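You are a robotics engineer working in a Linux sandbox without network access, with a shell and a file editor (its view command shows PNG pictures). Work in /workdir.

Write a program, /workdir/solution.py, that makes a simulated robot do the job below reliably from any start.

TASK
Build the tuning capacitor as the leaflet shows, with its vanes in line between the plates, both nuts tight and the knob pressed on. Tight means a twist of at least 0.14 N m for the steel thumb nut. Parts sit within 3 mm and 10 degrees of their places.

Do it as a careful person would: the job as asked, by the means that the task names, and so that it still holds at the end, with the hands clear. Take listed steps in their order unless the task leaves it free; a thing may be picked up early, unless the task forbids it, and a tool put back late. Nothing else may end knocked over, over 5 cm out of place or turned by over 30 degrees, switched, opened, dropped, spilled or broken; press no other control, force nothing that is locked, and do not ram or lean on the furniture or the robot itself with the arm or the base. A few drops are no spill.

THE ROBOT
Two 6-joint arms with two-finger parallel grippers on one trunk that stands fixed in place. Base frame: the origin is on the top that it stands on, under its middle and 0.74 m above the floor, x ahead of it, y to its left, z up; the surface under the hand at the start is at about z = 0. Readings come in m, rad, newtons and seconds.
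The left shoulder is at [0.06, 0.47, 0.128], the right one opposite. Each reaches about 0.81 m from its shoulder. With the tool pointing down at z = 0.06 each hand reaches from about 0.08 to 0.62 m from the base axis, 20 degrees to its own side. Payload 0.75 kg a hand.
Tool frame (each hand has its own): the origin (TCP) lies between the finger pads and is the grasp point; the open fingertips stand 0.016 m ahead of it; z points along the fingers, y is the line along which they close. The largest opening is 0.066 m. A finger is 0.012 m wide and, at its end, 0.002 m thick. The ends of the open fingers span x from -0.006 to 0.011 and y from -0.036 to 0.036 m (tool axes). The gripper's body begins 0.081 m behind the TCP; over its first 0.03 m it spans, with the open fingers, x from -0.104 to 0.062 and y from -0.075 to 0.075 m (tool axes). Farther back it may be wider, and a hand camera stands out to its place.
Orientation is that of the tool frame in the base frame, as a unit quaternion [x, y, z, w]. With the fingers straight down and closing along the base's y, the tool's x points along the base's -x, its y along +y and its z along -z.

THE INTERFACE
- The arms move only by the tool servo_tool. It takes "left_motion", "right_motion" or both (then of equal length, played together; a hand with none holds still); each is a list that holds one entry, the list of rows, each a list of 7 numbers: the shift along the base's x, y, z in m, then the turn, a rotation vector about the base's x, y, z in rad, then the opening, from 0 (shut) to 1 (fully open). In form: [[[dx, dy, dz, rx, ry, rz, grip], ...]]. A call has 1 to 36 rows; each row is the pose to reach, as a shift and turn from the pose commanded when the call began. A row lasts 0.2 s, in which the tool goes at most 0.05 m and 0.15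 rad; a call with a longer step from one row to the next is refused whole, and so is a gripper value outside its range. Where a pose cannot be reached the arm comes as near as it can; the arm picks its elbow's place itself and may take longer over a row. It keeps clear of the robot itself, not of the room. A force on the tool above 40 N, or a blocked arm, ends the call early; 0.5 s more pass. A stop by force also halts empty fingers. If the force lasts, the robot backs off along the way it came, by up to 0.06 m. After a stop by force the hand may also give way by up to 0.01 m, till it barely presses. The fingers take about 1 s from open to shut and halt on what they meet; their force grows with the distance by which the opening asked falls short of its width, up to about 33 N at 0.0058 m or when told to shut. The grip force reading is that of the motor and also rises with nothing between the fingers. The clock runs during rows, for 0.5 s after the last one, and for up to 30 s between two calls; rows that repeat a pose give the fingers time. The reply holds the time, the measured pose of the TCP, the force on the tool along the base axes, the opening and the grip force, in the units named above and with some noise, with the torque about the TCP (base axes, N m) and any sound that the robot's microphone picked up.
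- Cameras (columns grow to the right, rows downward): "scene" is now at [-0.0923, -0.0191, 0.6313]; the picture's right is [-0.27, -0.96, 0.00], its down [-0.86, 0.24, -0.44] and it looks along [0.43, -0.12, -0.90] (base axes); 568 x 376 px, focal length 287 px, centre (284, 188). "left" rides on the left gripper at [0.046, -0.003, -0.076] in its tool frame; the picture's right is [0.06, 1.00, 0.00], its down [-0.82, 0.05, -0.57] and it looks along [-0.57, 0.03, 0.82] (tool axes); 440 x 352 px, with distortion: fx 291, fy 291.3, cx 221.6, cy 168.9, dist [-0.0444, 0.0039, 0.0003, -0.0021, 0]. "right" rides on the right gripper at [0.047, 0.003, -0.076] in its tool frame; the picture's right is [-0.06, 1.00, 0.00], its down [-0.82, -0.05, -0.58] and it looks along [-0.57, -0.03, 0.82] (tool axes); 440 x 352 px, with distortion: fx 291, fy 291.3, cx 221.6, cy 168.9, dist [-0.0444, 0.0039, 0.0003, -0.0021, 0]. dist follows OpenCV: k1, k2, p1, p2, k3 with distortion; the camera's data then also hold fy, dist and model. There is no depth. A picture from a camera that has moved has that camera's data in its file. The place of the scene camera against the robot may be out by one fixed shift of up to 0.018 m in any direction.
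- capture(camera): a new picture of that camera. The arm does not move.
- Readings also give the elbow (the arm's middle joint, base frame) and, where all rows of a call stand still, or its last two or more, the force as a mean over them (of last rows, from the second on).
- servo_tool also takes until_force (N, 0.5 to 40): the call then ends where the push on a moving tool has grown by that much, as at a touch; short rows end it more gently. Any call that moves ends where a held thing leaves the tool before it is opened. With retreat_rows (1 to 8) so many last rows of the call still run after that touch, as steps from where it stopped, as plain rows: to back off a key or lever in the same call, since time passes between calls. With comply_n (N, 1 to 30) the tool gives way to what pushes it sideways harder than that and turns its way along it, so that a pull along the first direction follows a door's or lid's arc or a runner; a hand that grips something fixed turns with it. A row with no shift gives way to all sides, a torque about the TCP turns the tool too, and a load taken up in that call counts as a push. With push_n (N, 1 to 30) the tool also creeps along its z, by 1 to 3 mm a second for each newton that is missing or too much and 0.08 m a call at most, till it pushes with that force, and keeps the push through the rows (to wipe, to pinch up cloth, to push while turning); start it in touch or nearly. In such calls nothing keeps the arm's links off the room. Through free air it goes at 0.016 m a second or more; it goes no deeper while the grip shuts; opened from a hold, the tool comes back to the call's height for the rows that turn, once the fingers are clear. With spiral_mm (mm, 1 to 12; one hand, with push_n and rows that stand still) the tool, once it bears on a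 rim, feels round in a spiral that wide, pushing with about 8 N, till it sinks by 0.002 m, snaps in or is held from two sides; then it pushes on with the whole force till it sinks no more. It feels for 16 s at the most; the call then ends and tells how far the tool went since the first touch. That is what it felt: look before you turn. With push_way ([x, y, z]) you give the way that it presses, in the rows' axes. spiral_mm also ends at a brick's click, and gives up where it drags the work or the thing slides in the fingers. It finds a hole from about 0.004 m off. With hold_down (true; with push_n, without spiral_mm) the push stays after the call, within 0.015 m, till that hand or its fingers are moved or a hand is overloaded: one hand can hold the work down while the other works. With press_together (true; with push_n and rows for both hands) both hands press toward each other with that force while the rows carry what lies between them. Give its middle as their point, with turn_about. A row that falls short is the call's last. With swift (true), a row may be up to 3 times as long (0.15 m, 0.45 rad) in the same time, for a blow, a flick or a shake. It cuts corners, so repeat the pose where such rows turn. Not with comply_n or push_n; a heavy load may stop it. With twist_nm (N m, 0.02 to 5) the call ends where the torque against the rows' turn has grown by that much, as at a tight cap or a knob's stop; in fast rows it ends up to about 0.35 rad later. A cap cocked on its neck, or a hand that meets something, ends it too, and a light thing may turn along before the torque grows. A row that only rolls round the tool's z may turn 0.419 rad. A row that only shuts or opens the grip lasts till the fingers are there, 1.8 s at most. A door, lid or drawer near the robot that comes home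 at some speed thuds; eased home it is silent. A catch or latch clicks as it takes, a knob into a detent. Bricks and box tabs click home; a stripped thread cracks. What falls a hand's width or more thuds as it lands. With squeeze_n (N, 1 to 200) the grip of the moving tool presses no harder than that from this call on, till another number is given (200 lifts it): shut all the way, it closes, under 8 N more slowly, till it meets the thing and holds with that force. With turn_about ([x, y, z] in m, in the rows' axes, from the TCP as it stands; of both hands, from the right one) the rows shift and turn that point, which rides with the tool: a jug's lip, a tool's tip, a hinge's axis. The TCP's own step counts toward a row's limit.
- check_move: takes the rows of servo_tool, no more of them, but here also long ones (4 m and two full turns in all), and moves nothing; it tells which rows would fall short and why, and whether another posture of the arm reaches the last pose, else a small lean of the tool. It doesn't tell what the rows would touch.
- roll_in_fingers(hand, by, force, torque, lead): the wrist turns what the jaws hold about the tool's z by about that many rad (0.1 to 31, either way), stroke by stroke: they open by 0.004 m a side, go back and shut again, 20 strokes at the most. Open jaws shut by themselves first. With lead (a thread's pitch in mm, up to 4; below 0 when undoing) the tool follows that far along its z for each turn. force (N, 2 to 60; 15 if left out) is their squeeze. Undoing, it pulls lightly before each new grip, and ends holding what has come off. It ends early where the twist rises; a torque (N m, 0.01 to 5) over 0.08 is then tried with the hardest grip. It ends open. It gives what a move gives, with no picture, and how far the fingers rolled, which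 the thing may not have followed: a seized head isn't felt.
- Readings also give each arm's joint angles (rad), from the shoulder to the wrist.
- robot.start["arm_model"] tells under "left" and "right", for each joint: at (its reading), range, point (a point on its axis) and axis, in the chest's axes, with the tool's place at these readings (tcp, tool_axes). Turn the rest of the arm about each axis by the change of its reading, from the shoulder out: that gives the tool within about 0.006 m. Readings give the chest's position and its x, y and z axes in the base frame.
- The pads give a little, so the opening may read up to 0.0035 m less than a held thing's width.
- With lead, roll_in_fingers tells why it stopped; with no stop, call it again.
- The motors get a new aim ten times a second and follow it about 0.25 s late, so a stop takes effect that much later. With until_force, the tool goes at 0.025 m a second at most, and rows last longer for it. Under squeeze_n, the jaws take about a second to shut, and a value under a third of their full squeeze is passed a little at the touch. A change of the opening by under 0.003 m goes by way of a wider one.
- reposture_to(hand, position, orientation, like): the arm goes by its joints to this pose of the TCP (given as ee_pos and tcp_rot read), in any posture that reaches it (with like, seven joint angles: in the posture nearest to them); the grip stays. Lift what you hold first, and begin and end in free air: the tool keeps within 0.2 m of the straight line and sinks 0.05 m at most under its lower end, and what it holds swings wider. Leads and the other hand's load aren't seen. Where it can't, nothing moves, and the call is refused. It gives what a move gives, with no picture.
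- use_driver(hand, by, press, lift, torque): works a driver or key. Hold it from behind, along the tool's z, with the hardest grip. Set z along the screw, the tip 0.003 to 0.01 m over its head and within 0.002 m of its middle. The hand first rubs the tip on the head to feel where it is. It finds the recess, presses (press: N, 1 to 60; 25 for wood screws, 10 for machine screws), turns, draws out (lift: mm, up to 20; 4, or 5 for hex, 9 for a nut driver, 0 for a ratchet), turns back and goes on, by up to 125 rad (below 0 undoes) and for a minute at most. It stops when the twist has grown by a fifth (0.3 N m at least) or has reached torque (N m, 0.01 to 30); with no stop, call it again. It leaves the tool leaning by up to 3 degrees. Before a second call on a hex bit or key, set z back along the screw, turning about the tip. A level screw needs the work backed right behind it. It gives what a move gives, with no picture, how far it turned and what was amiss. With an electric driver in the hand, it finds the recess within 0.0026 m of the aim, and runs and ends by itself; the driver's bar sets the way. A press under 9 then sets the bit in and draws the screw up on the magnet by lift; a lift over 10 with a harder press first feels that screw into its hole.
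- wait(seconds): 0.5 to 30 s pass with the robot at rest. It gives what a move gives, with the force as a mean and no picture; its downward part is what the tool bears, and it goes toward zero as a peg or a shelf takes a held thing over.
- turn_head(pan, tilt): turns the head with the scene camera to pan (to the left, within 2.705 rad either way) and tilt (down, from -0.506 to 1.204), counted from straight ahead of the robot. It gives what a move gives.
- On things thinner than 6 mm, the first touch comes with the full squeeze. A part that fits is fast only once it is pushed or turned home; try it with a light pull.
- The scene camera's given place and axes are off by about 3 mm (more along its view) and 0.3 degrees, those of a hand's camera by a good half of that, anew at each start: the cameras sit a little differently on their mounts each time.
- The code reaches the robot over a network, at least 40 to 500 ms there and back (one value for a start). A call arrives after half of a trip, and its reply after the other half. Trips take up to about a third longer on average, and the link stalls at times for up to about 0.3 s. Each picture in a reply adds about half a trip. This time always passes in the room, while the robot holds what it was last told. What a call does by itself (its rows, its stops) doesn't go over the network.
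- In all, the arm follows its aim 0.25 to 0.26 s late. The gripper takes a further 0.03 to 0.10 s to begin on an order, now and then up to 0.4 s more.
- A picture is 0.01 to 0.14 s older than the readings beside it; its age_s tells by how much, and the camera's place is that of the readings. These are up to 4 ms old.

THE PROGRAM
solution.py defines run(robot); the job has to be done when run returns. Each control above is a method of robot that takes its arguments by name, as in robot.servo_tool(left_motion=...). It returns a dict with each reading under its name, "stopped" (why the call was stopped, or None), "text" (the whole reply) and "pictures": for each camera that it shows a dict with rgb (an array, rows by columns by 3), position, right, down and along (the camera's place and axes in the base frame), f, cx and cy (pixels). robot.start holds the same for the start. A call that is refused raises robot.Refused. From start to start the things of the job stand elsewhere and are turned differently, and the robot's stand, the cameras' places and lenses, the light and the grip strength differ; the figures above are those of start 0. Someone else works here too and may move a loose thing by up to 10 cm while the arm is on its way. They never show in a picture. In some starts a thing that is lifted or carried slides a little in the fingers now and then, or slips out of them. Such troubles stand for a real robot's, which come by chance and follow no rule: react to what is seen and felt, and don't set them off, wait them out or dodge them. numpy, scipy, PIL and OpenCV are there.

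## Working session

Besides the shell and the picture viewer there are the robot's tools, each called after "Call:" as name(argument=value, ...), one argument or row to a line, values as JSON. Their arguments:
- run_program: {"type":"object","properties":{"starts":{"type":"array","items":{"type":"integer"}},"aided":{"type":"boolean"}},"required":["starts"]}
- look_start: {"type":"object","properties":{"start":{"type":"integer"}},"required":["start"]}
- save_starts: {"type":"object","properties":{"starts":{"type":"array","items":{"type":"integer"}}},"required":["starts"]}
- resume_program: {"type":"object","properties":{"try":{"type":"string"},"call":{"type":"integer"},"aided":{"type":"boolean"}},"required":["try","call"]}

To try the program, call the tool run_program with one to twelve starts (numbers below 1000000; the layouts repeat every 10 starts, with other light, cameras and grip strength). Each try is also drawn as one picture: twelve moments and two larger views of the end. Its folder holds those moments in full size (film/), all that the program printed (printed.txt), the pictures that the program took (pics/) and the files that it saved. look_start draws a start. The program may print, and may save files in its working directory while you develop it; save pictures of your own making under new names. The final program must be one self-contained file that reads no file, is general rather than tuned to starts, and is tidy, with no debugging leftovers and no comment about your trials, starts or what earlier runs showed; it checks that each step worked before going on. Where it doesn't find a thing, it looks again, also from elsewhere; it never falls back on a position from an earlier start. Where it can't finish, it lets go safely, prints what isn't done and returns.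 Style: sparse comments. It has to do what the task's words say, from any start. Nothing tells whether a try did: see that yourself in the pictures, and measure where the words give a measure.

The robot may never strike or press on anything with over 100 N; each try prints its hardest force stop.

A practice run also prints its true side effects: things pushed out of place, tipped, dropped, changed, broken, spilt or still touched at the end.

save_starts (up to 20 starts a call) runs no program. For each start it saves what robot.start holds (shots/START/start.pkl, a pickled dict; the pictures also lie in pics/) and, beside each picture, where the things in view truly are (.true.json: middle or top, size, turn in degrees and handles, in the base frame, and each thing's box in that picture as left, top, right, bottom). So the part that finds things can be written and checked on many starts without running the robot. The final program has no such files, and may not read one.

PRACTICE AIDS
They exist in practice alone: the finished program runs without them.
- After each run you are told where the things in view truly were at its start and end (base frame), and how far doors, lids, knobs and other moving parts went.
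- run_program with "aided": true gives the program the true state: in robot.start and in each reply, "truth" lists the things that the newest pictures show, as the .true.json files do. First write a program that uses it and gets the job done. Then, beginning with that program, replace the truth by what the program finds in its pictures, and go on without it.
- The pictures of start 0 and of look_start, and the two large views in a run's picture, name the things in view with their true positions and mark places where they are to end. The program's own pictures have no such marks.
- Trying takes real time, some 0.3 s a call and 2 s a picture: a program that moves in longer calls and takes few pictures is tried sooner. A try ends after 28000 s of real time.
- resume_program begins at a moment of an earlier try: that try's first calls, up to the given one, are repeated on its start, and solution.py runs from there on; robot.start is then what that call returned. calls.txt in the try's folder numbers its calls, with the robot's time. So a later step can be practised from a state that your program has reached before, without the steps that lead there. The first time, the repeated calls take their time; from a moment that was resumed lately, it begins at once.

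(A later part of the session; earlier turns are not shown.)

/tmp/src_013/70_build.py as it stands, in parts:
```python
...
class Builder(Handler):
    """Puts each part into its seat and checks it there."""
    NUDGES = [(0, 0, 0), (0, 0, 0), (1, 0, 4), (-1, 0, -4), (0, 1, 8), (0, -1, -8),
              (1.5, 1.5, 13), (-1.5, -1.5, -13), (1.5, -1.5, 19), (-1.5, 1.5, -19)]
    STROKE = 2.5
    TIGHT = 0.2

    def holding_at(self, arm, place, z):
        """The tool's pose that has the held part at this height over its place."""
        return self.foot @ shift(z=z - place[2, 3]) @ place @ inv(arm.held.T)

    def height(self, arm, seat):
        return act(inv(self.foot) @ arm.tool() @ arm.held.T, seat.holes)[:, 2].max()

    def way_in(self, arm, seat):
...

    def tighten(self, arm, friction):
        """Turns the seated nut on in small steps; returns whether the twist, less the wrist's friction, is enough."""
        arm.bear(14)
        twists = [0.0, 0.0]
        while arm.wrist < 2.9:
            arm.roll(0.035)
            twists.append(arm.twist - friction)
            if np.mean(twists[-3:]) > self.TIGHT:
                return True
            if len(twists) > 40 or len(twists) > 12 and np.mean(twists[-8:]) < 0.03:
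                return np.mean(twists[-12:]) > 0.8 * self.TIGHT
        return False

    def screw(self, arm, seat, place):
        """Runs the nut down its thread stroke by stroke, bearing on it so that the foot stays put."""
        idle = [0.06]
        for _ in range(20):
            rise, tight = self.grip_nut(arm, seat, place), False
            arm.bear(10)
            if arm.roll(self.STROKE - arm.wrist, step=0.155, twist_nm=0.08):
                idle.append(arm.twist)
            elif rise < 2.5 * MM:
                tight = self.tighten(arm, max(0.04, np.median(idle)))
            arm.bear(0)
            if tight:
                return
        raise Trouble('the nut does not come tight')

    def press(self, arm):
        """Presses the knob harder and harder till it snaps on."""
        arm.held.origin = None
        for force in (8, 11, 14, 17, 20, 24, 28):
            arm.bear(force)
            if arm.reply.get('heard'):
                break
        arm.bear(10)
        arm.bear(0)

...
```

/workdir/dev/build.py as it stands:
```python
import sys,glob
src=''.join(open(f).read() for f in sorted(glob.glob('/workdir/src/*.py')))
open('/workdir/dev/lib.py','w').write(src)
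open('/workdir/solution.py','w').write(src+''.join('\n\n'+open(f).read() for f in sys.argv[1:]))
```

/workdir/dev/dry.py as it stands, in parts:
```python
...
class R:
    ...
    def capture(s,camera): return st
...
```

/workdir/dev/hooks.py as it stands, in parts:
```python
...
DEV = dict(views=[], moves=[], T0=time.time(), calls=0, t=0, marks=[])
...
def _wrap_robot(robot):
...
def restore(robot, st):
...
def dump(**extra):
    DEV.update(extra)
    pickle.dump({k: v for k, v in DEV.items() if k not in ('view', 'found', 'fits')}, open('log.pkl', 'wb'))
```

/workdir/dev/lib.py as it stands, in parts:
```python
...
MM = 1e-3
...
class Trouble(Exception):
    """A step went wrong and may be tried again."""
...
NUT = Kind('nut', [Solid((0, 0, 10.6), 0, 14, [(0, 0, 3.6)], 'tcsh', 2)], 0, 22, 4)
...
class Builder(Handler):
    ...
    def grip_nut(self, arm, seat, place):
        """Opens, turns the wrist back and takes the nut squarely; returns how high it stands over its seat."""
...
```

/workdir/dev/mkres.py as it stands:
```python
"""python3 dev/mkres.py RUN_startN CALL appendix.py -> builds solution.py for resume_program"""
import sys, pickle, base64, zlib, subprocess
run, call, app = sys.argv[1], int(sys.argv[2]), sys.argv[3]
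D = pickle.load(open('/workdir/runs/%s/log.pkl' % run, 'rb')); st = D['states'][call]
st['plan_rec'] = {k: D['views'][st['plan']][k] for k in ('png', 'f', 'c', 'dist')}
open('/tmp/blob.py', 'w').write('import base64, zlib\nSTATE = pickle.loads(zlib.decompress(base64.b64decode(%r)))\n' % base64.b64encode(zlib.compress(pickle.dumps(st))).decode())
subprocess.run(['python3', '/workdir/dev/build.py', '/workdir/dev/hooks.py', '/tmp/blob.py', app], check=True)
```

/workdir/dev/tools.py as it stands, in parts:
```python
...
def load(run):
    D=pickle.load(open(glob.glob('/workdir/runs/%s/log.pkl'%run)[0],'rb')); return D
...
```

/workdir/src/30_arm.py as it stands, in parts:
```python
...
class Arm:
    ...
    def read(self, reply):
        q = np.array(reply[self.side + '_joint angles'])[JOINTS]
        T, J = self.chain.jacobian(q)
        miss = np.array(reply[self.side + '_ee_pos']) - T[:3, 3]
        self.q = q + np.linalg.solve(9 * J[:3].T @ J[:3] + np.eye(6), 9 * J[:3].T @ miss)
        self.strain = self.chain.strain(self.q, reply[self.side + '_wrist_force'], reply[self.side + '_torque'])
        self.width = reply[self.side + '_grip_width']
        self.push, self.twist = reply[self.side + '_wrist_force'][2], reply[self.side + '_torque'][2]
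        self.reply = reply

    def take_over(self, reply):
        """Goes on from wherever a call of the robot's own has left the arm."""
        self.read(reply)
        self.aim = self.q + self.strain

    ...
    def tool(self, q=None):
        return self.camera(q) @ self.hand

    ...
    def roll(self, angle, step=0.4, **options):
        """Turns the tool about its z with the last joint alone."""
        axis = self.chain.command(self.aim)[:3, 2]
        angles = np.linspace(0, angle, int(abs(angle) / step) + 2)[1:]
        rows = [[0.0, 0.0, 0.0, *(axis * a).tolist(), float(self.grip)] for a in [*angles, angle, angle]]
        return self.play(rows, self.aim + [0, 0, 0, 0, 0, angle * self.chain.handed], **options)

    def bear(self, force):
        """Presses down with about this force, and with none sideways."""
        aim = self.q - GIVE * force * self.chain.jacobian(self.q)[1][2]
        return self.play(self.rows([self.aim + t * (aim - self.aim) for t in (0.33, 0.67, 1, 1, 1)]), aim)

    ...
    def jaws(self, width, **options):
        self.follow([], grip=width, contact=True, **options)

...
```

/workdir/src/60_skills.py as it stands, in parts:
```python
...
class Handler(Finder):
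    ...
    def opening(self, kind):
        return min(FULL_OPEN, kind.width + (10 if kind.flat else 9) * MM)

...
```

```bash
cd /workdir && cat > dev/exp_nut.py <<'E'
def run(robot):
    robot = _wrap_robot(robot)
    h, _ = restore(robot, STATE)
    arm = h.arms[1]; arm.take_over(robot.start); arm.grip = 0.0
    seat = h.todo[0]; place = seat.T; DEV['tag'] = 'nut'; rec = []
    def truth(tag):
        r = robot.capture(camera='scene'); T = r['truth']
        nuts = [t for t in T if 'nut' in t['name'] and t['centre'][2] > .1]
        foot = [t for t in T if 'foot' in t['name'] or 'base' in t['name']]
        if not nuts:
            T = robot.capture(camera='right')['truth']; nuts = [t for t in T if 'nut' in t['name'] and t['centre'][2] > .1]
        row = dict(tag=tag, q=arm.q[5], lag=arm.aim[5] - arm.q[5], twist=arm.twist, push=arm.push, w=arm.width, p=arm.tool()[:3, 3], nut=nuts[:1], foot=foot[:1]); rec.append(row)
        print('T', tag, 'q %.3f lag %.0f tw %.2f F %.0f w %.1f' % (row['q'], row['lag'] * 1e3, arm.twist, arm.push, arm.width * 1e3), row['p'] * 1e3, [(t['centre'], t['yaw']) for t in nuts[:1] + foot[:1]])
    try:
        for _ in range(3):
            h.grip_nut(arm, seat, place); arm.bear(8); truth('run')
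            if not arm.roll(h.STROKE - arm.wrist, step=0.155, twist_nm=0.08): break
            arm.bear(0)
        truth('seated'); arm.bear(0)
        for force in (6, 3, 0, 9):
            h.grip_nut(arm, seat, place); truth('gripped'); arm.bear(force); truth('bear %d' % force)
            for k in range(26):
                arm.roll(0.035); truth('b%d' % force)
            arm.bear(0); h.grip_nut(arm, seat, place); truth('after')
            arm.jaws(h.opening(NUT)); arm.roll(1.5); arm.jaws(0, squeeze_n=200); arm.bear(8); arm.roll(-0.9, step=.05); truth('undone'); arm.bear(0)
    except Exception: traceback.print_exc(file=sys.stdout)
    finally: dump(rec=rec); print('-' * 1500)
E
python3 dev/mkres.py 013_start29 721 dev/exp_nut.py
```

```text
(no output)
```

Call:
resume_program(
  try="013_start29",
  call=815,
  aided=true,
)

```text
start 29: the program ran to its end; ended at 1469 s after 315 calls; force stops 0; side effects: var nut0 is still touched; picture: runs/016_start29/film.png
truly, at the start (base frame, m): square shaft middle [0.329, -0.192, 0.068], turned -90.0 degrees; fixed plate middle [0.099, 0.144, 0.02], turned -90.0 degrees; brass sleeve middle [0.232, -0.201, 0.016], turned 24.0 degrees; brass sleeve middle [0.041, -0.137, 0.007], turned -159.0 degrees; fixed plate middle [0.179, 0.144, 0.02], turned -90.0 degrees; brass sleeve middle [0.371, -0.263, 0.016], turned 44.0 degrees; brass sleeve middle [0.303, -0.234, 0.016], turned -127.0 degrees; fixed plate middle [0.259, 0.144, 0.02], turned -90.0 degrees; brass sleeve middle [0.04, -0.242, 0.007], turned -166.0 degrees; fixed plate middle [0.339, 0.144, 0.02], turned -90.0 degrees; brass sleeve middle [0.044, -0.18, 0.007], turned 82.0 degrees; brass sleeve middle [0.367, -0.313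, 0.016], turned -113.0 degrees; copper vane middle [0.109, -0.302, 0.017], turned -90.0 degrees; copper vane middle [0.197, -0.302, 0.017], turned -90.0 degrees; copper vane middle [0.285, -0.302, 0.017], turned -90.0 degrees; white end plate middle [0.322, -0.064, 0.022], turned -90.0 degrees
truly, at the end (base frame, m): square shaft middle [0.173, -0.065, 0.074], turned 179.0 degrees; fixed plate middle [0.207, -0.065, 0.04], turned -90.0 degrees; fixed plate middle [0.208, -0.065, 0.056], turned -90.0 degrees; fixed plate middle [0.208, -0.066, 0.072], turned -90.0 degrees; fixed plate middle [0.207, -0.066, 0.088], turned -90.0 degrees; copper vane middle [0.191, -0.066, 0.055], turned -91.0 degrees; copper vane middle [0.191, -0.066, 0.071], turned -91.0 degrees; copper vane middle [0.191, -0.066, 0.086], turned -91.0 degrees; white end plate middle [0.191, -0.065, 0.106], turned -91.0 degrees; steel thumb nut middle [0.201, -0.009, 0.116], turned -158.0 degrees; steel thumb nut middle [0.094, -0.055, 0.016], turned -90.0 degrees; tuning knob middle [0.094, -0.12, 0.021], turned -90.0 degrees; capacitor foot middle [0.19, -0.065, 0.067], turned -90.0 degrees; grey work board middle [0.218, -0.065, 0.016], turned -90.0 degrees; orange t-shirt middle [0.278, 0.398, 0.051], its own corners (two of the hem, then the upper outer ends) [[0.279, 0.484, 0.001], [0.25, 0.446, 0.002], [0.187, 0.32, 0.001], [0.208, 0.464, 0.001]], the middle of its top edge [0.241, 0.344, 0.077], 11% lying open; capacitor leaflet middle [0.547, -0.058, 0.133], turned -94.0 degrees
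oll -0.90 -> q6 -2.506 aim -2.507 M [-0.13  0.09 -0.02] F [0.  1.8 0. ] w 31.3 [201.6   -9.14 129.27]
[304 1452s]   cal v9 True 0.95 n67 cost 11.6 top moved [-0.41 -0.17  0.06] 
[304 1452s]   INSPECT v9 0.84 n39 [-0.16  0.11  0.22  2.39 -5.84 -0.  ]
[306 1455s]    settle n=2 miss 0.56 dz -1.3
[307 1456s]    jaws 20.6 force 21.1
T after q -2.506 lag 1 tw 0.00 F 0 w 20.6 [197.12  -8.21 129.03] [([0.201, -0.009, 0.116], -177.0), ([0.19, -0.065, 0.067], -90.0)]
[309 1457s]    jaws 30.6 force 0.0
[310 1459s]    roll 1.50 -> q6 -1.005 aim -1.005 M [ 0.33 -0.12  0.03] F [ 0.4 -1.2 -5.8] w 30.6 [197.25  -9.9  129.82]
[311 1461s]    jaws 20.8 force 20.7
[312 1462s]    bear 8 z 129.8 F [0.4 0.9 9.6]
[313 1467s]    roll -0.90 -> q6 -1.883 aim -1.902 M [-0.06  0.11 -0.27] F [5.2 8.4 7.7] w 18.6 [204.19  -8.79 129.65]
T undone q -1.883 lag -19 tw -0.27 F 8 w 18.6 [204.19  -8.79 129.65] [([0.201, -0.009, 0.116], -158.0), ([0.19, -0.065, 0.067], -90.0)]
[315 1469s]    bear 0 z 129.7 F [2.  5.2 0.6]
---------------------------------------------------------------------------------------------------------------------------------------------------------------------------------------------------------------------------------------------------------------------------------------------------------------------------------------------------------------------------------------------------------------------------------------------------------------------------------------------------------------------------------------------------------------------------------------------------------------------------------------------------------------------------------------------------------------------------------------------------------------------------------------------------------------------------------------------------------------------------------------------------------------------------------------------------------------------------------------------------------------------------------------------------------------------------------------------------------------------------------------------------------------------------------------------------------------------------------------------------------------------------------------------------------------------------------------------------------------------------------------------------------------------------------------------------------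---------------------------------------------------------------------------------------------------
```

```bash
cd /workdir; cat > /tmp/a.py <<'E'
import pickle,sys
R=pickle.load(open('runs/%s/log.pkl'%sys.argv[1],'rb'))['rec']
for r in R:
    print('%-7s q%6.0f lag%3.0f tw%3.0f F%3.0f w%.1f'%(r['tag'],r['q']*57.3,r['lag']*1e3,r['twist']*100,r['push'],r['w']*1e3),'%.1f %.1f %.1f'%tuple(r['p']*1e3),'nut',r['nut'][0]['yaw'] if r['nut'] else None,'foot',r['foot'][0]['yaw'] if r['foot'] else None)
E
python3 /tmp/a.py 016_start29
```

```text
run     q  -143 lag -5 tw  4 F  0 w21.2 198.4 -7.4 131.7 nut 87.0 foot -90.0
seated  q   108 lag  0 tw -9 F  3 w19.5 197.6 -7.7 129.0 nut -149.0 foot -90.0
gripped q  -143 lag  2 tw 12 F  0 w21.0 197.2 -8.4 130.6 nut -148.0 foot -90.0
bear 6  q  -143 lag -0 tw  6 F 10 w21.0 197.2 -8.4 130.5 nut -149.0 foot -90.0
b6      q  -141 lag  5 tw 12 F -0 w21.0 197.1 -8.6 130.5 nut -150.0 foot -90.0
b6      q  -140 lag 11 tw 10 F 13 w21.0 196.9 -8.3 130.5 nut -152.0 foot -90.0
b6      q  -137 lag  7 tw 17 F  2 w21.0 196.9 -8.3 130.5 nut -154.0 foot -90.0
b6      q  -135 lag  9 tw 14 F  2 w21.0 196.9 -8.3 130.4 nut -156.0 foot -90.0
b6      q  -133 lag  4 tw 12 F 13 w21.0 197.0 -8.6 130.2 nut -157.0 foot -90.0
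b6      q  -131 lag  9 tw 11 F -0 w21.0 196.8 -8.6 130.2 nut -157.0 foot -90.0
b6      q  -129 lag  6 tw 13 F  9 w21.0 196.8 -8.6 130.1 nut -158.0 foot -90.0
b6      q  -127 lag 10 tw 15 F  9 w21.0 196.8 -8.6 130.1 nut -158.0 foot -90.0
b6      q  -125 lag  4 tw 13 F -0 w21.0 196.6 -8.6 130.0 nut -158.0 foot -90.0
b6      q  -123 lag  8 tw  9 F  6 w20.9 196.5 -8.6 129.9 nut -158.0 foot -90.0
b6      q  -121 lag  6 tw  9 F  6 w20.8 196.4 -8.6 129.8 nut -159.0 foot -90.0
b6      q  -119 lag  1 tw  9 F 10 w20.9 196.4 -8.6 129.8 nut -159.0 foot -90.0
b6      q  -117 lag  7 tw  7 F  7 w20.8 196.3 -8.6 129.8 nut -159.0 foot -90.0
b6      q  -115 lag -0 tw  3 F  5 w20.2 196.2 -8.8 129.6 nut -159.0 foot -90.0
b6      q  -113 lag  1 tw  3 F  2 w20.0 196.3 -8.5 129.4 nut -159.0 foot -90.0
b6      q  -111 lag  2 tw -2 F  7 w19.9 196.1 -8.4 129.4 nut -159.0 foot -90.0
b6      q  -109 lag  3 tw  4 F  3 w19.8 195.9 -8.3 129.4 nut -159.0 foot -90.0
b6      q  -107 lag 12 tw 17 F  2 w19.7 195.9 -8.3 129.4 nut -159.0 foot -90.0
b6      q  -106 lag 14 tw 18 F  8 w19.6 196.0 -8.1 129.3 nut -160.0 foot -90.0
b6      q  -103 lag 11 tw 20 F  0 w19.6 195.9 -8.3 129.3 nut -162.0 foot -90.0
b6      q  -101 lag 11 tw 19 F  9 w19.6 196.1 -8.3 129.3 nut -163.0 foot -90.0
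b6      q  -100 lag 16 tw 20 F -0 w19.6 196.1 -8.3 129.3 nut -164.0 foot -90.0
b6      q   -98 lag 16 tw 21 F  9 w19.6 196.1 -8.3 129.3 nut -166.0 foot -90.0
b6      q   -96 lag 13 tw 26 F -0 w19.6 196.2 -8.1 129.5 nut -168.0 foot -90.0
b6      q   -94 lag 18 tw 22 F  8 w19.6 196.2 -8.0 129.3 nut -170.0 foot -90.0
b6      q   -92 lag 15 tw 25 F -0 w19.6 196.2 -8.0 129.4 nut -172.0 foot -90.0
after   q  -144 lag -2 tw -3 F -1 w19.7 197.5 -8.3 130.5 nut -172.0 foot -90.0
undone  q  -108 lag-19 tw-15 F 15 w18.5 204.8 -8.4 131.2 nut -157.0 foot -90.0
gripped q  -143 lag -2 tw  2 F  0 w20.4 197.7 -7.9 130.1 nut -157.0 foot -90.0
bear 3  q  -143 lag  2 tw  4 F  8 w20.4 197.7 -7.9 130.1 nut -157.0 foot -90.0
b3      q  -142 lag 11 tw 19 F  9 w20.4 197.8 -8.0 130.3 nut -159.0 foot -90.0
b3      q  -140 lag 11 tw 16 F  4 w20.4 197.8 -7.9 130.3 nut -161.0 foot -90.0
b3      q  -138 lag 11 tw 14 F  5 w20.4 197.8 -7.9 130.3 nut -163.0 foot -90.0
b3      q  -136 lag 13 tw 18 F  4 w20.4 197.8 -7.9 130.3 nut -164.0 foot -90.0
b3      q  -134 lag 13 tw 27 F  2 w20.4 197.7 -8.1 130.2 nut -166.0 foot -90.0
b3      q  -132 lag 16 tw 23 F  5 w20.4 197.9 -8.0 130.3 nut -168.0 foot -90.0
b3      q  -130 lag 20 tw 27 F  6 w20.4 197.9 -8.2 130.2 nut -169.0 foot -90.0
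b3      q  -128 lag 20 tw 23 F  8 w20.5 198.2 -8.0 130.2 nut -170.0 foot -90.0
b3      q  -125 lag 11 tw 20 F  3 w20.5 198.6 -8.0 130.3 nut -170.0 foot -90.0
b3      q  -123 lag 10 tw 21 F  7 w20.6 198.9 -7.8 130.3 nut -171.0 foot -90.0
b3      q  -122 lag 17 tw 25 F  0 w20.7 199.0 -7.8 130.3 nut -171.0 foot -90.0
b3      q  -120 lag 20 tw 26 F -0 w20.7 199.3 -8.0 130.5 nut -172.0 foot -90.0
b3      q  -118 lag 14 tw 16 F  5 w21.0 199.7 -7.9 130.2 nut -172.0 foot -90.0
b3      q  -116 lag 12 tw 14 F  4 w20.6 200.1 -8.1 130.7 nut -172.0 foot -90.0
b3      q  -114 lag 14 tw 25 F  4 w20.3 200.9 -8.4 130.4 nut -173.0 foot -90.0
b3      q  -112 lag 19 tw 28 F  0 w20.2 200.9 -8.3 130.1 nut -174.0 foot -90.0
b3      q  -110 lag 12 tw 13 F  5 w19.8 201.1 -8.7 130.2 nut -174.0 foot -90.0
b3      q  -107 lag  9 tw 15 F  2 w19.8 201.7 -9.0 130.2 nut -174.0 foot -90.0
b3      q  -105 lag 12 tw 14 F  5 w19.4 201.9 -9.1 130.5 nut -174.0 foot -90.0
b3      q  -104 lag 16 tw 12 F  5 w19.3 202.1 -9.2 130.5 nut -174.0 foot -90.0
b3      q  -101 lag  9 tw 19 F -0 w19.0 202.4 -9.4 130.5 nut -174.0 foot -90.0
b3      q  -100 lag 13 tw 16 F  2 w19.1 202.6 -9.4 130.5 nut -175.0 foot -90.0
b3      q   -98 lag 16 tw 15 F  2 w19.1 202.9 -9.7 130.5 nut -175.0 foot -90.0
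b3      q   -96 lag 20 tw 18 F  1 w19.2 203.3 -9.9 130.5 nut -175.0 foot -90.0
b3      q   -94 lag 16 tw 21 F  3 w19.1 203.5 -10.0 130.4 nut -175.0 foot -90.0
b3      q   -91 lag  1 tw  2 F  2 w18.9 203.9 -10.5 130.4 nut -175.0 foot -90.0
after   q  -142 lag -5 tw -3 F  2 w20.3 197.1 -8.2 130.1 nut -175.0 foot -90.0
undone  q  -108 lag-13 tw-15 F  9 w19.8 196.2 -8.5 129.2 nut -158.0 foot -90.0
gripped q  -144 lag  2 tw  6 F -0 w20.5 197.1 -8.3 128.4 nut -158.0 foot -90.0
bear 0  q  -144 lag  2 tw  0 F -1 w20.5 197.1 -8.4 128.4 nut -158.0 foot -90.0
b0      q  -143 lag 16 tw 17 F -1 w20.5 197.1 -8.3 128.4 nut -160.0 foot -90.0
b0      q  -141 lag 16 tw 17 F  1 w20.5 197.1 -8.2 128.5 nut -162.0 foot -90.0
b0      q  -139 lag 18 tw 20 F  0 w20.5 197.0 -8.5 128.5 nut -164.0 foot -90.0
b0      q  -137 lag 21 tw 26 F -0 w20.5 197.0 -8.5 128.5 nut -165.0 foot -90.0
b0      q  -135 lag 18 tw 24 F -0 w20.5 197.0 -8.5 128.5 nut -168.0 foot -90.0
b0      q  -133 lag 21 tw 21 F  0 w20.5 197.1 -8.3 128.5 nut -169.0 foot -90.0
b0      q  -131 lag 18 tw 27 F -0 w20.5 197.1 -8.3 128.5 nut -172.0 foot -90.0
b0      q  -129 lag 27 tw 27 F -0 w20.5 197.0 -8.6 128.4 nut -173.0 foot -90.0
b0      q  -127 lag 25 tw 25 F -0 w20.5 197.1 -8.4 128.5 nut -175.0 foot -90.0
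b0      q  -125 lag 25 tw 27 F -0 w20.4 197.2 -8.4 128.5 nut -175.0 foot -90.0
b0      q  -123 lag 24 tw 25 F -0 w20.5 197.3 -8.3 128.6 nut -176.0 foot -90.0
b0      q  -121 lag 20 tw 24 F -0 w20.9 197.6 -8.2 128.9 nut -176.0 foot -90.0
b0      q  -119 lag 22 tw 27 F  0 w20.9 197.8 -8.2 128.9 nut -177.0 foot -90.0
b0      q  -117 lag 19 tw 28 F -1 w21.0 198.1 -8.2 128.9 nut -177.0 foot -90.0
b0      q  -115 lag 19 tw 21 F  2 w20.7 198.4 -8.1 128.9 nut -178.0 foot -90.0
b0      q  -113 lag 15 tw 23 F  1 w20.8 198.8 -8.2 128.8 nut -178.0 foot -90.0
b0      q  -111 lag 17 tw 21 F  0 w20.8 199.0 -8.3 128.8 nut -178.0 foot -90.0
b0      q  -108 lag 10 tw 10 F -1 w20.7 199.6 -8.6 128.9 nut -178.0 foot -90.0
b0      q  -107 lag 14 tw 18 F -0 w20.5 199.8 -8.7 128.9 nut -178.0 foot -90.0
b0      q  -105 lag 16 tw 19 F  0 w20.3 200.4 -8.7 128.7 nut -179.0 foot -90.0
b0      q  -103 lag 21 tw 31 F  0 w20.2 200.4 -9.0 128.7 nut -179.0 foot -90.0
b0      q  -101 lag 18 tw 19 F -0 w20.1 200.6 -9.0 128.8 nut -179.0 foot -90.0
b0      q   -98 lag 11 tw 12 F  7 w19.8 200.9 -9.3 128.7 nut -179.0 foot -90.0
b0      q   -97 lag 16 tw 15 F  6 w19.6 201.3 -9.6 128.9 nut -179.0 foot -90.0
b0      q   -95 lag 20 tw 20 F -0 w19.5 201.5 -9.7 128.9 nut -179.0 foot -90.0
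b0      q   -92 lag 14 tw 19 F  6 w19.4 201.7 -10.1 129.0 nut -179.0 foot -90.0
after   q  -143 lag  1 tw -2 F -0 w20.6 197.7 -7.8 130.5 nut -179.0 foot -90.0
undone  q  -108 lag-10 tw-18 F 14 w19.6 196.9 -8.8 129.1 nut -161.0 foot -90.0
gripped q  -144 lag  1 tw  7 F  0 w20.0 197.3 -8.1 129.6 nut -160.0 foot -90.0
bear 9  q  -144 lag  2 tw  3 F 12 w19.9 197.5 -8.2 129.7 nut -161.0 foot -90.0
b9      q  -142 lag 13 tw 15 F 12 w19.9 197.6 -8.2 129.7 nut -162.0 foot -90.0
b9      q  -140 lag 13 tw 19 F 13 w19.9 197.4 -8.4 129.5 nut -164.0 foot -90.0
b9      q  -139 lag 20 tw 25 F 10 w19.9 197.5 -8.4 129.5 nut -165.0 foot -90.0
b9      q  -136 lag 15 tw 21 F 12 w20.0 197.4 -8.4 129.5 nut -168.0 foot -90.0
b9      q  -135 lag 22 tw 30 F 11 w20.0 197.3 -8.4 129.5 nut -169.0 foot -90.0
b9      q  -132 lag 13 tw 26 F 12 w19.8 197.4 -8.4 129.4 nut -170.0 foot -90.0
b9      q  -131 lag 20 tw 27 F 11 w20.3 197.5 -8.1 129.0 nut -171.0 foot -90.0
b9      q  -129 lag 22 tw 27 F 10 w20.3 197.7 -8.2 129.0 nut -171.0 foot -90.0
b9      q  -126 lag 13 tw 21 F 12 w20.4 197.7 -8.2 128.9 nut -172.0 foot -90.0
b9      q  -125 lag 22 tw 27 F  8 w20.3 198.0 -8.3 128.9 nut -172.0 foot -90.0
b9      q  -123 lag 22 tw 26 F  7 w20.6 198.3 -8.3 128.8 nut -173.0 foot -90.0
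b9      q  -120 lag 12 tw 24 F  9 w20.7 198.7 -8.3 128.8 nut -173.0 foot -90.0
b9      q  -118 lag 15 tw 24 F 12 w21.0 198.9 -8.2 128.7 nut -174.0 foot -90.0
b9      q  -117 lag 19 tw 20 F  8 w21.0 198.8 -8.3 128.7 nut -174.0 foot -90.0
b9      q  -114 lag 17 tw 20 F 10 w21.1 199.3 -8.4 128.7 nut -175.0 foot -90.0
b9      q  -112 lag 12 tw 13 F  9 w20.7 199.8 -8.4 128.7 nut -175.0 foot -90.0
b9      q  -110 lag 11 tw 15 F 10 w20.3 200.4 -8.7 128.7 nut -175.0 foot -90.0
b9      q  -109 lag 19 tw 26 F 10 w20.4 200.3 -8.7 128.5 nut -175.0 foot -90.0
b9      q  -107 lag 23 tw 25 F 10 w20.4 200.4 -9.0 128.5 nut -176.0 foot -90.0
b9      q  -104 lag 11 tw 13 F 11 w20.0 200.6 -9.2 128.5 nut -176.0 foot -90.0
b9      q  -102 lag  9 tw 14 F 11 w19.8 201.1 -9.5 128.6 nut -176.0 foot -90.0
b9      q  -100 lag 11 tw 13 F  6 w19.5 201.4 -9.8 128.5 nut -176.0 foot -90.0
b9      q   -98 lag  9 tw 16 F 11 w19.4 201.6 -9.9 128.3 nut -176.0 foot -90.0
b9      q   -96 lag 10 tw 15 F  9 w19.3 201.9 -10.0 128.2 nut -176.0 foot -90.0
b9      q   -94 lag 11 tw 11 F  7 w19.3 202.1 -10.2 128.2 nut -176.0 foot -90.0
b9      q   -92 lag 13 tw 16 F  5 w19.3 202.5 -10.3 128.4 nut -177.0 foot -90.0
after   q  -144 lag  1 tw  0 F  0 w20.6 197.1 -8.2 129.0 nut -177.0 foot -90.0
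undone  q  -108 lag-19 tw-27 F  8 w18.6 204.2 -8.8 129.6 nut -158.0 foot -90.0
```

```bash
cd /workdir && python3 - <<'E'
def sub(f,a,b):
    s=open(f).read(); assert a in s,(f,a); open(f,'w').write(s.replace(a,b,1))
A='/workdir/src/30_arm.py'; B='/workdir/src/70_build.py'
sub(A,"""        self.width = reply[self.side + '_grip_width']
""","""        self.width, self.squeeze = reply[self.side + '_grip_width'], reply[self.side + '_gripper_force']
""")
s=open(B).read()
a=s.index("    def tighten(self"); b=s.index("    def press(self")
s=s[:a]+'''    def tighten(self, arm, friction):
        """Turns the seated nut on in small steps; returns the most twist that it took, less the wrist's friction."""
        start, twists, most = arm.tool()[:3, 3], [0.0, 0.0], 0.0
        while most < self.TIGHT and arm.wrist < 2.9 and len(twists) < 42:
            arm.roll(0.035)
            twists.append(arm.twist - friction)
            slid = np.linalg.norm(arm.tool()[:3, 3] - start) > 3 * MM
            if slid or len(twists) > 12 and np.mean(twists[-8:]) < 0.03:
                break
            most = max(most, np.mean(twists[-3:]))
        return most

    def screw(self, arm, seat, place):
        """Runs the nut down stroke by stroke, bearing on it as far as the grip allows so that the foot stays put."""
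        idle, twists = [0.06], []
        for _ in range(22):
            rise = self.grip_nut(arm, seat, place)
            light = np.clip(0.6 * (arm.squeeze - 14), 2, 12)
            arm.bear(10 if rise > 3 * MM else min(10, light))
            if arm.roll(self.STROKE - arm.wrist, step=0.155, twist_nm=0.08):
                idle.append(arm.twist)
            elif rise < 2.5 * MM:
                arm.bear(light)
                twists.append(self.tighten(arm, max(0.04, np.median(idle))))
            arm.bear(0)
            if max(twists, default=0) >= (self.TIGHT if len(twists) < 4 else self.ENOUGH):
                return
        raise Trouble('the nut does not come tight')

'''+s[b:]
s=s.replace("    TIGHT = 0.2\n","    TIGHT, ENOUGH = 0.21, 0.17\n")
open(B,'w').write(s)
E
grep -H '^real' runs/013_start*/printed.txt | cut -c6-60; for f in runs/0{07,08,09,10,11}_start*/printed.txt; do awk -v f=$f '/STEP/{s=$0} /left the tool/{print f, s, substr($0,1,30)}' $f; done | cut -c1-150; grep -B3 -A12 'left the tool' runs/013_start23/printed.txt | cut -c1-200 | head -40
```

```text
013_start20/printed.txt:real 5520.663298368454 cpu 161.
013_start21/printed.txt:real 4404.648052930832 cpu 166.
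013_start22/printed.txt:real 4397.05498456955 cpu 166.8
013_start23/printed.txt:real 4586.480159044266 cpu 221.
013_start24/printed.txt:real 2547.2569291591644 cpu 317
013_start25/printed.txt:real 4498.230014801025 cpu 164.
013_start26/printed.txt:real 1636.562689781189 cpu 399.
013_start27/printed.txt:real 4904.069063663483 cpu 172.
013_start28/printed.txt:real 4614.061010122299 cpu 164.
013_start29/printed.txt:real 4690.626070022583 cpu 152.
013_start30/printed.txt:real 5286.578767776489 cpu 159.
013_start31/printed.txt:real 5098.754034996033 cpu 258.
runs/011_start0/printed.txt [927 1263s] STEP 18 nut [1037 1471s] !! servo_tool sto
runs/011_start2/printed.txt [324 436s] STEP 6 vane [342 461s] !! servo_tool stopp
runs/011_start5/printed.txt [956 1104s] STEP 18 nut [1072 1277s] !! servo_tool sto
runs/011_start5/printed.txt [956 1104s] STEP 18 nut [1072 1277s] servo_tool ["righ
[152 235s]    settle n=0 miss 0.84 dz 0.8
[153 236s]    jaws 18.4 force 31.7
[154 236s]   held v47 0.84 w18.4 at [ 0.85  0.09 21.42] by [-0.18  0.09  0.04  0.32 -1.5  -1.91] in foot [-101.57 -237.39   -0.  ]
[155 239s] !! servo_tool stopped in row 8 (right hand): the held thing left the tool; the commanded pose is now the measured one []
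[155 239s]    move z 140.5 miss [ -0.21  -4.47 -32.91   5.92   3.55   4.47] F [-0.6  2.9  4.6]
the vane slipped out of the fingers
[156 240s]    jaws 27.8 force 0.2
[159 246s] scene v48 
[159 246s] survey v48 plate(255,141,23,1.00) plate(175,141,24,1.00) plate(335,141,22,1.00) plate(389,-178,-6,0.99) end plate(335,-65,19,1.00) vane(91,-303,9,1.00) vane(180,-302,9,1.00) vane(269,-303,9
[159 246s] NOTE seek vane [  94.47 -295.02]
[162 280s]   sighted v49 vane(180,-301,9,0.97)
[166 287s]   sighted v50 vane(89,-301,9,1.00)
[169 291s]   confirm v51 0.91 z 9.2 vane(89,-301,9,1.00) tilt 0.1 
[169 291s]   approach v51 right [  91.15 -303.38    9.1 ] ('vane', 1, array([  89.53, -301.88,    9.22]), 0)
[170 291s]   grasp right vane(89,-301,9,1.00) yaw 0 lean 0
[173 295s]   refine v52 0.87 n94 [  89.56 -301.97    9.58] by [ 0.03 -0.09  0.36 -0.4  -1.09  1.28]
```

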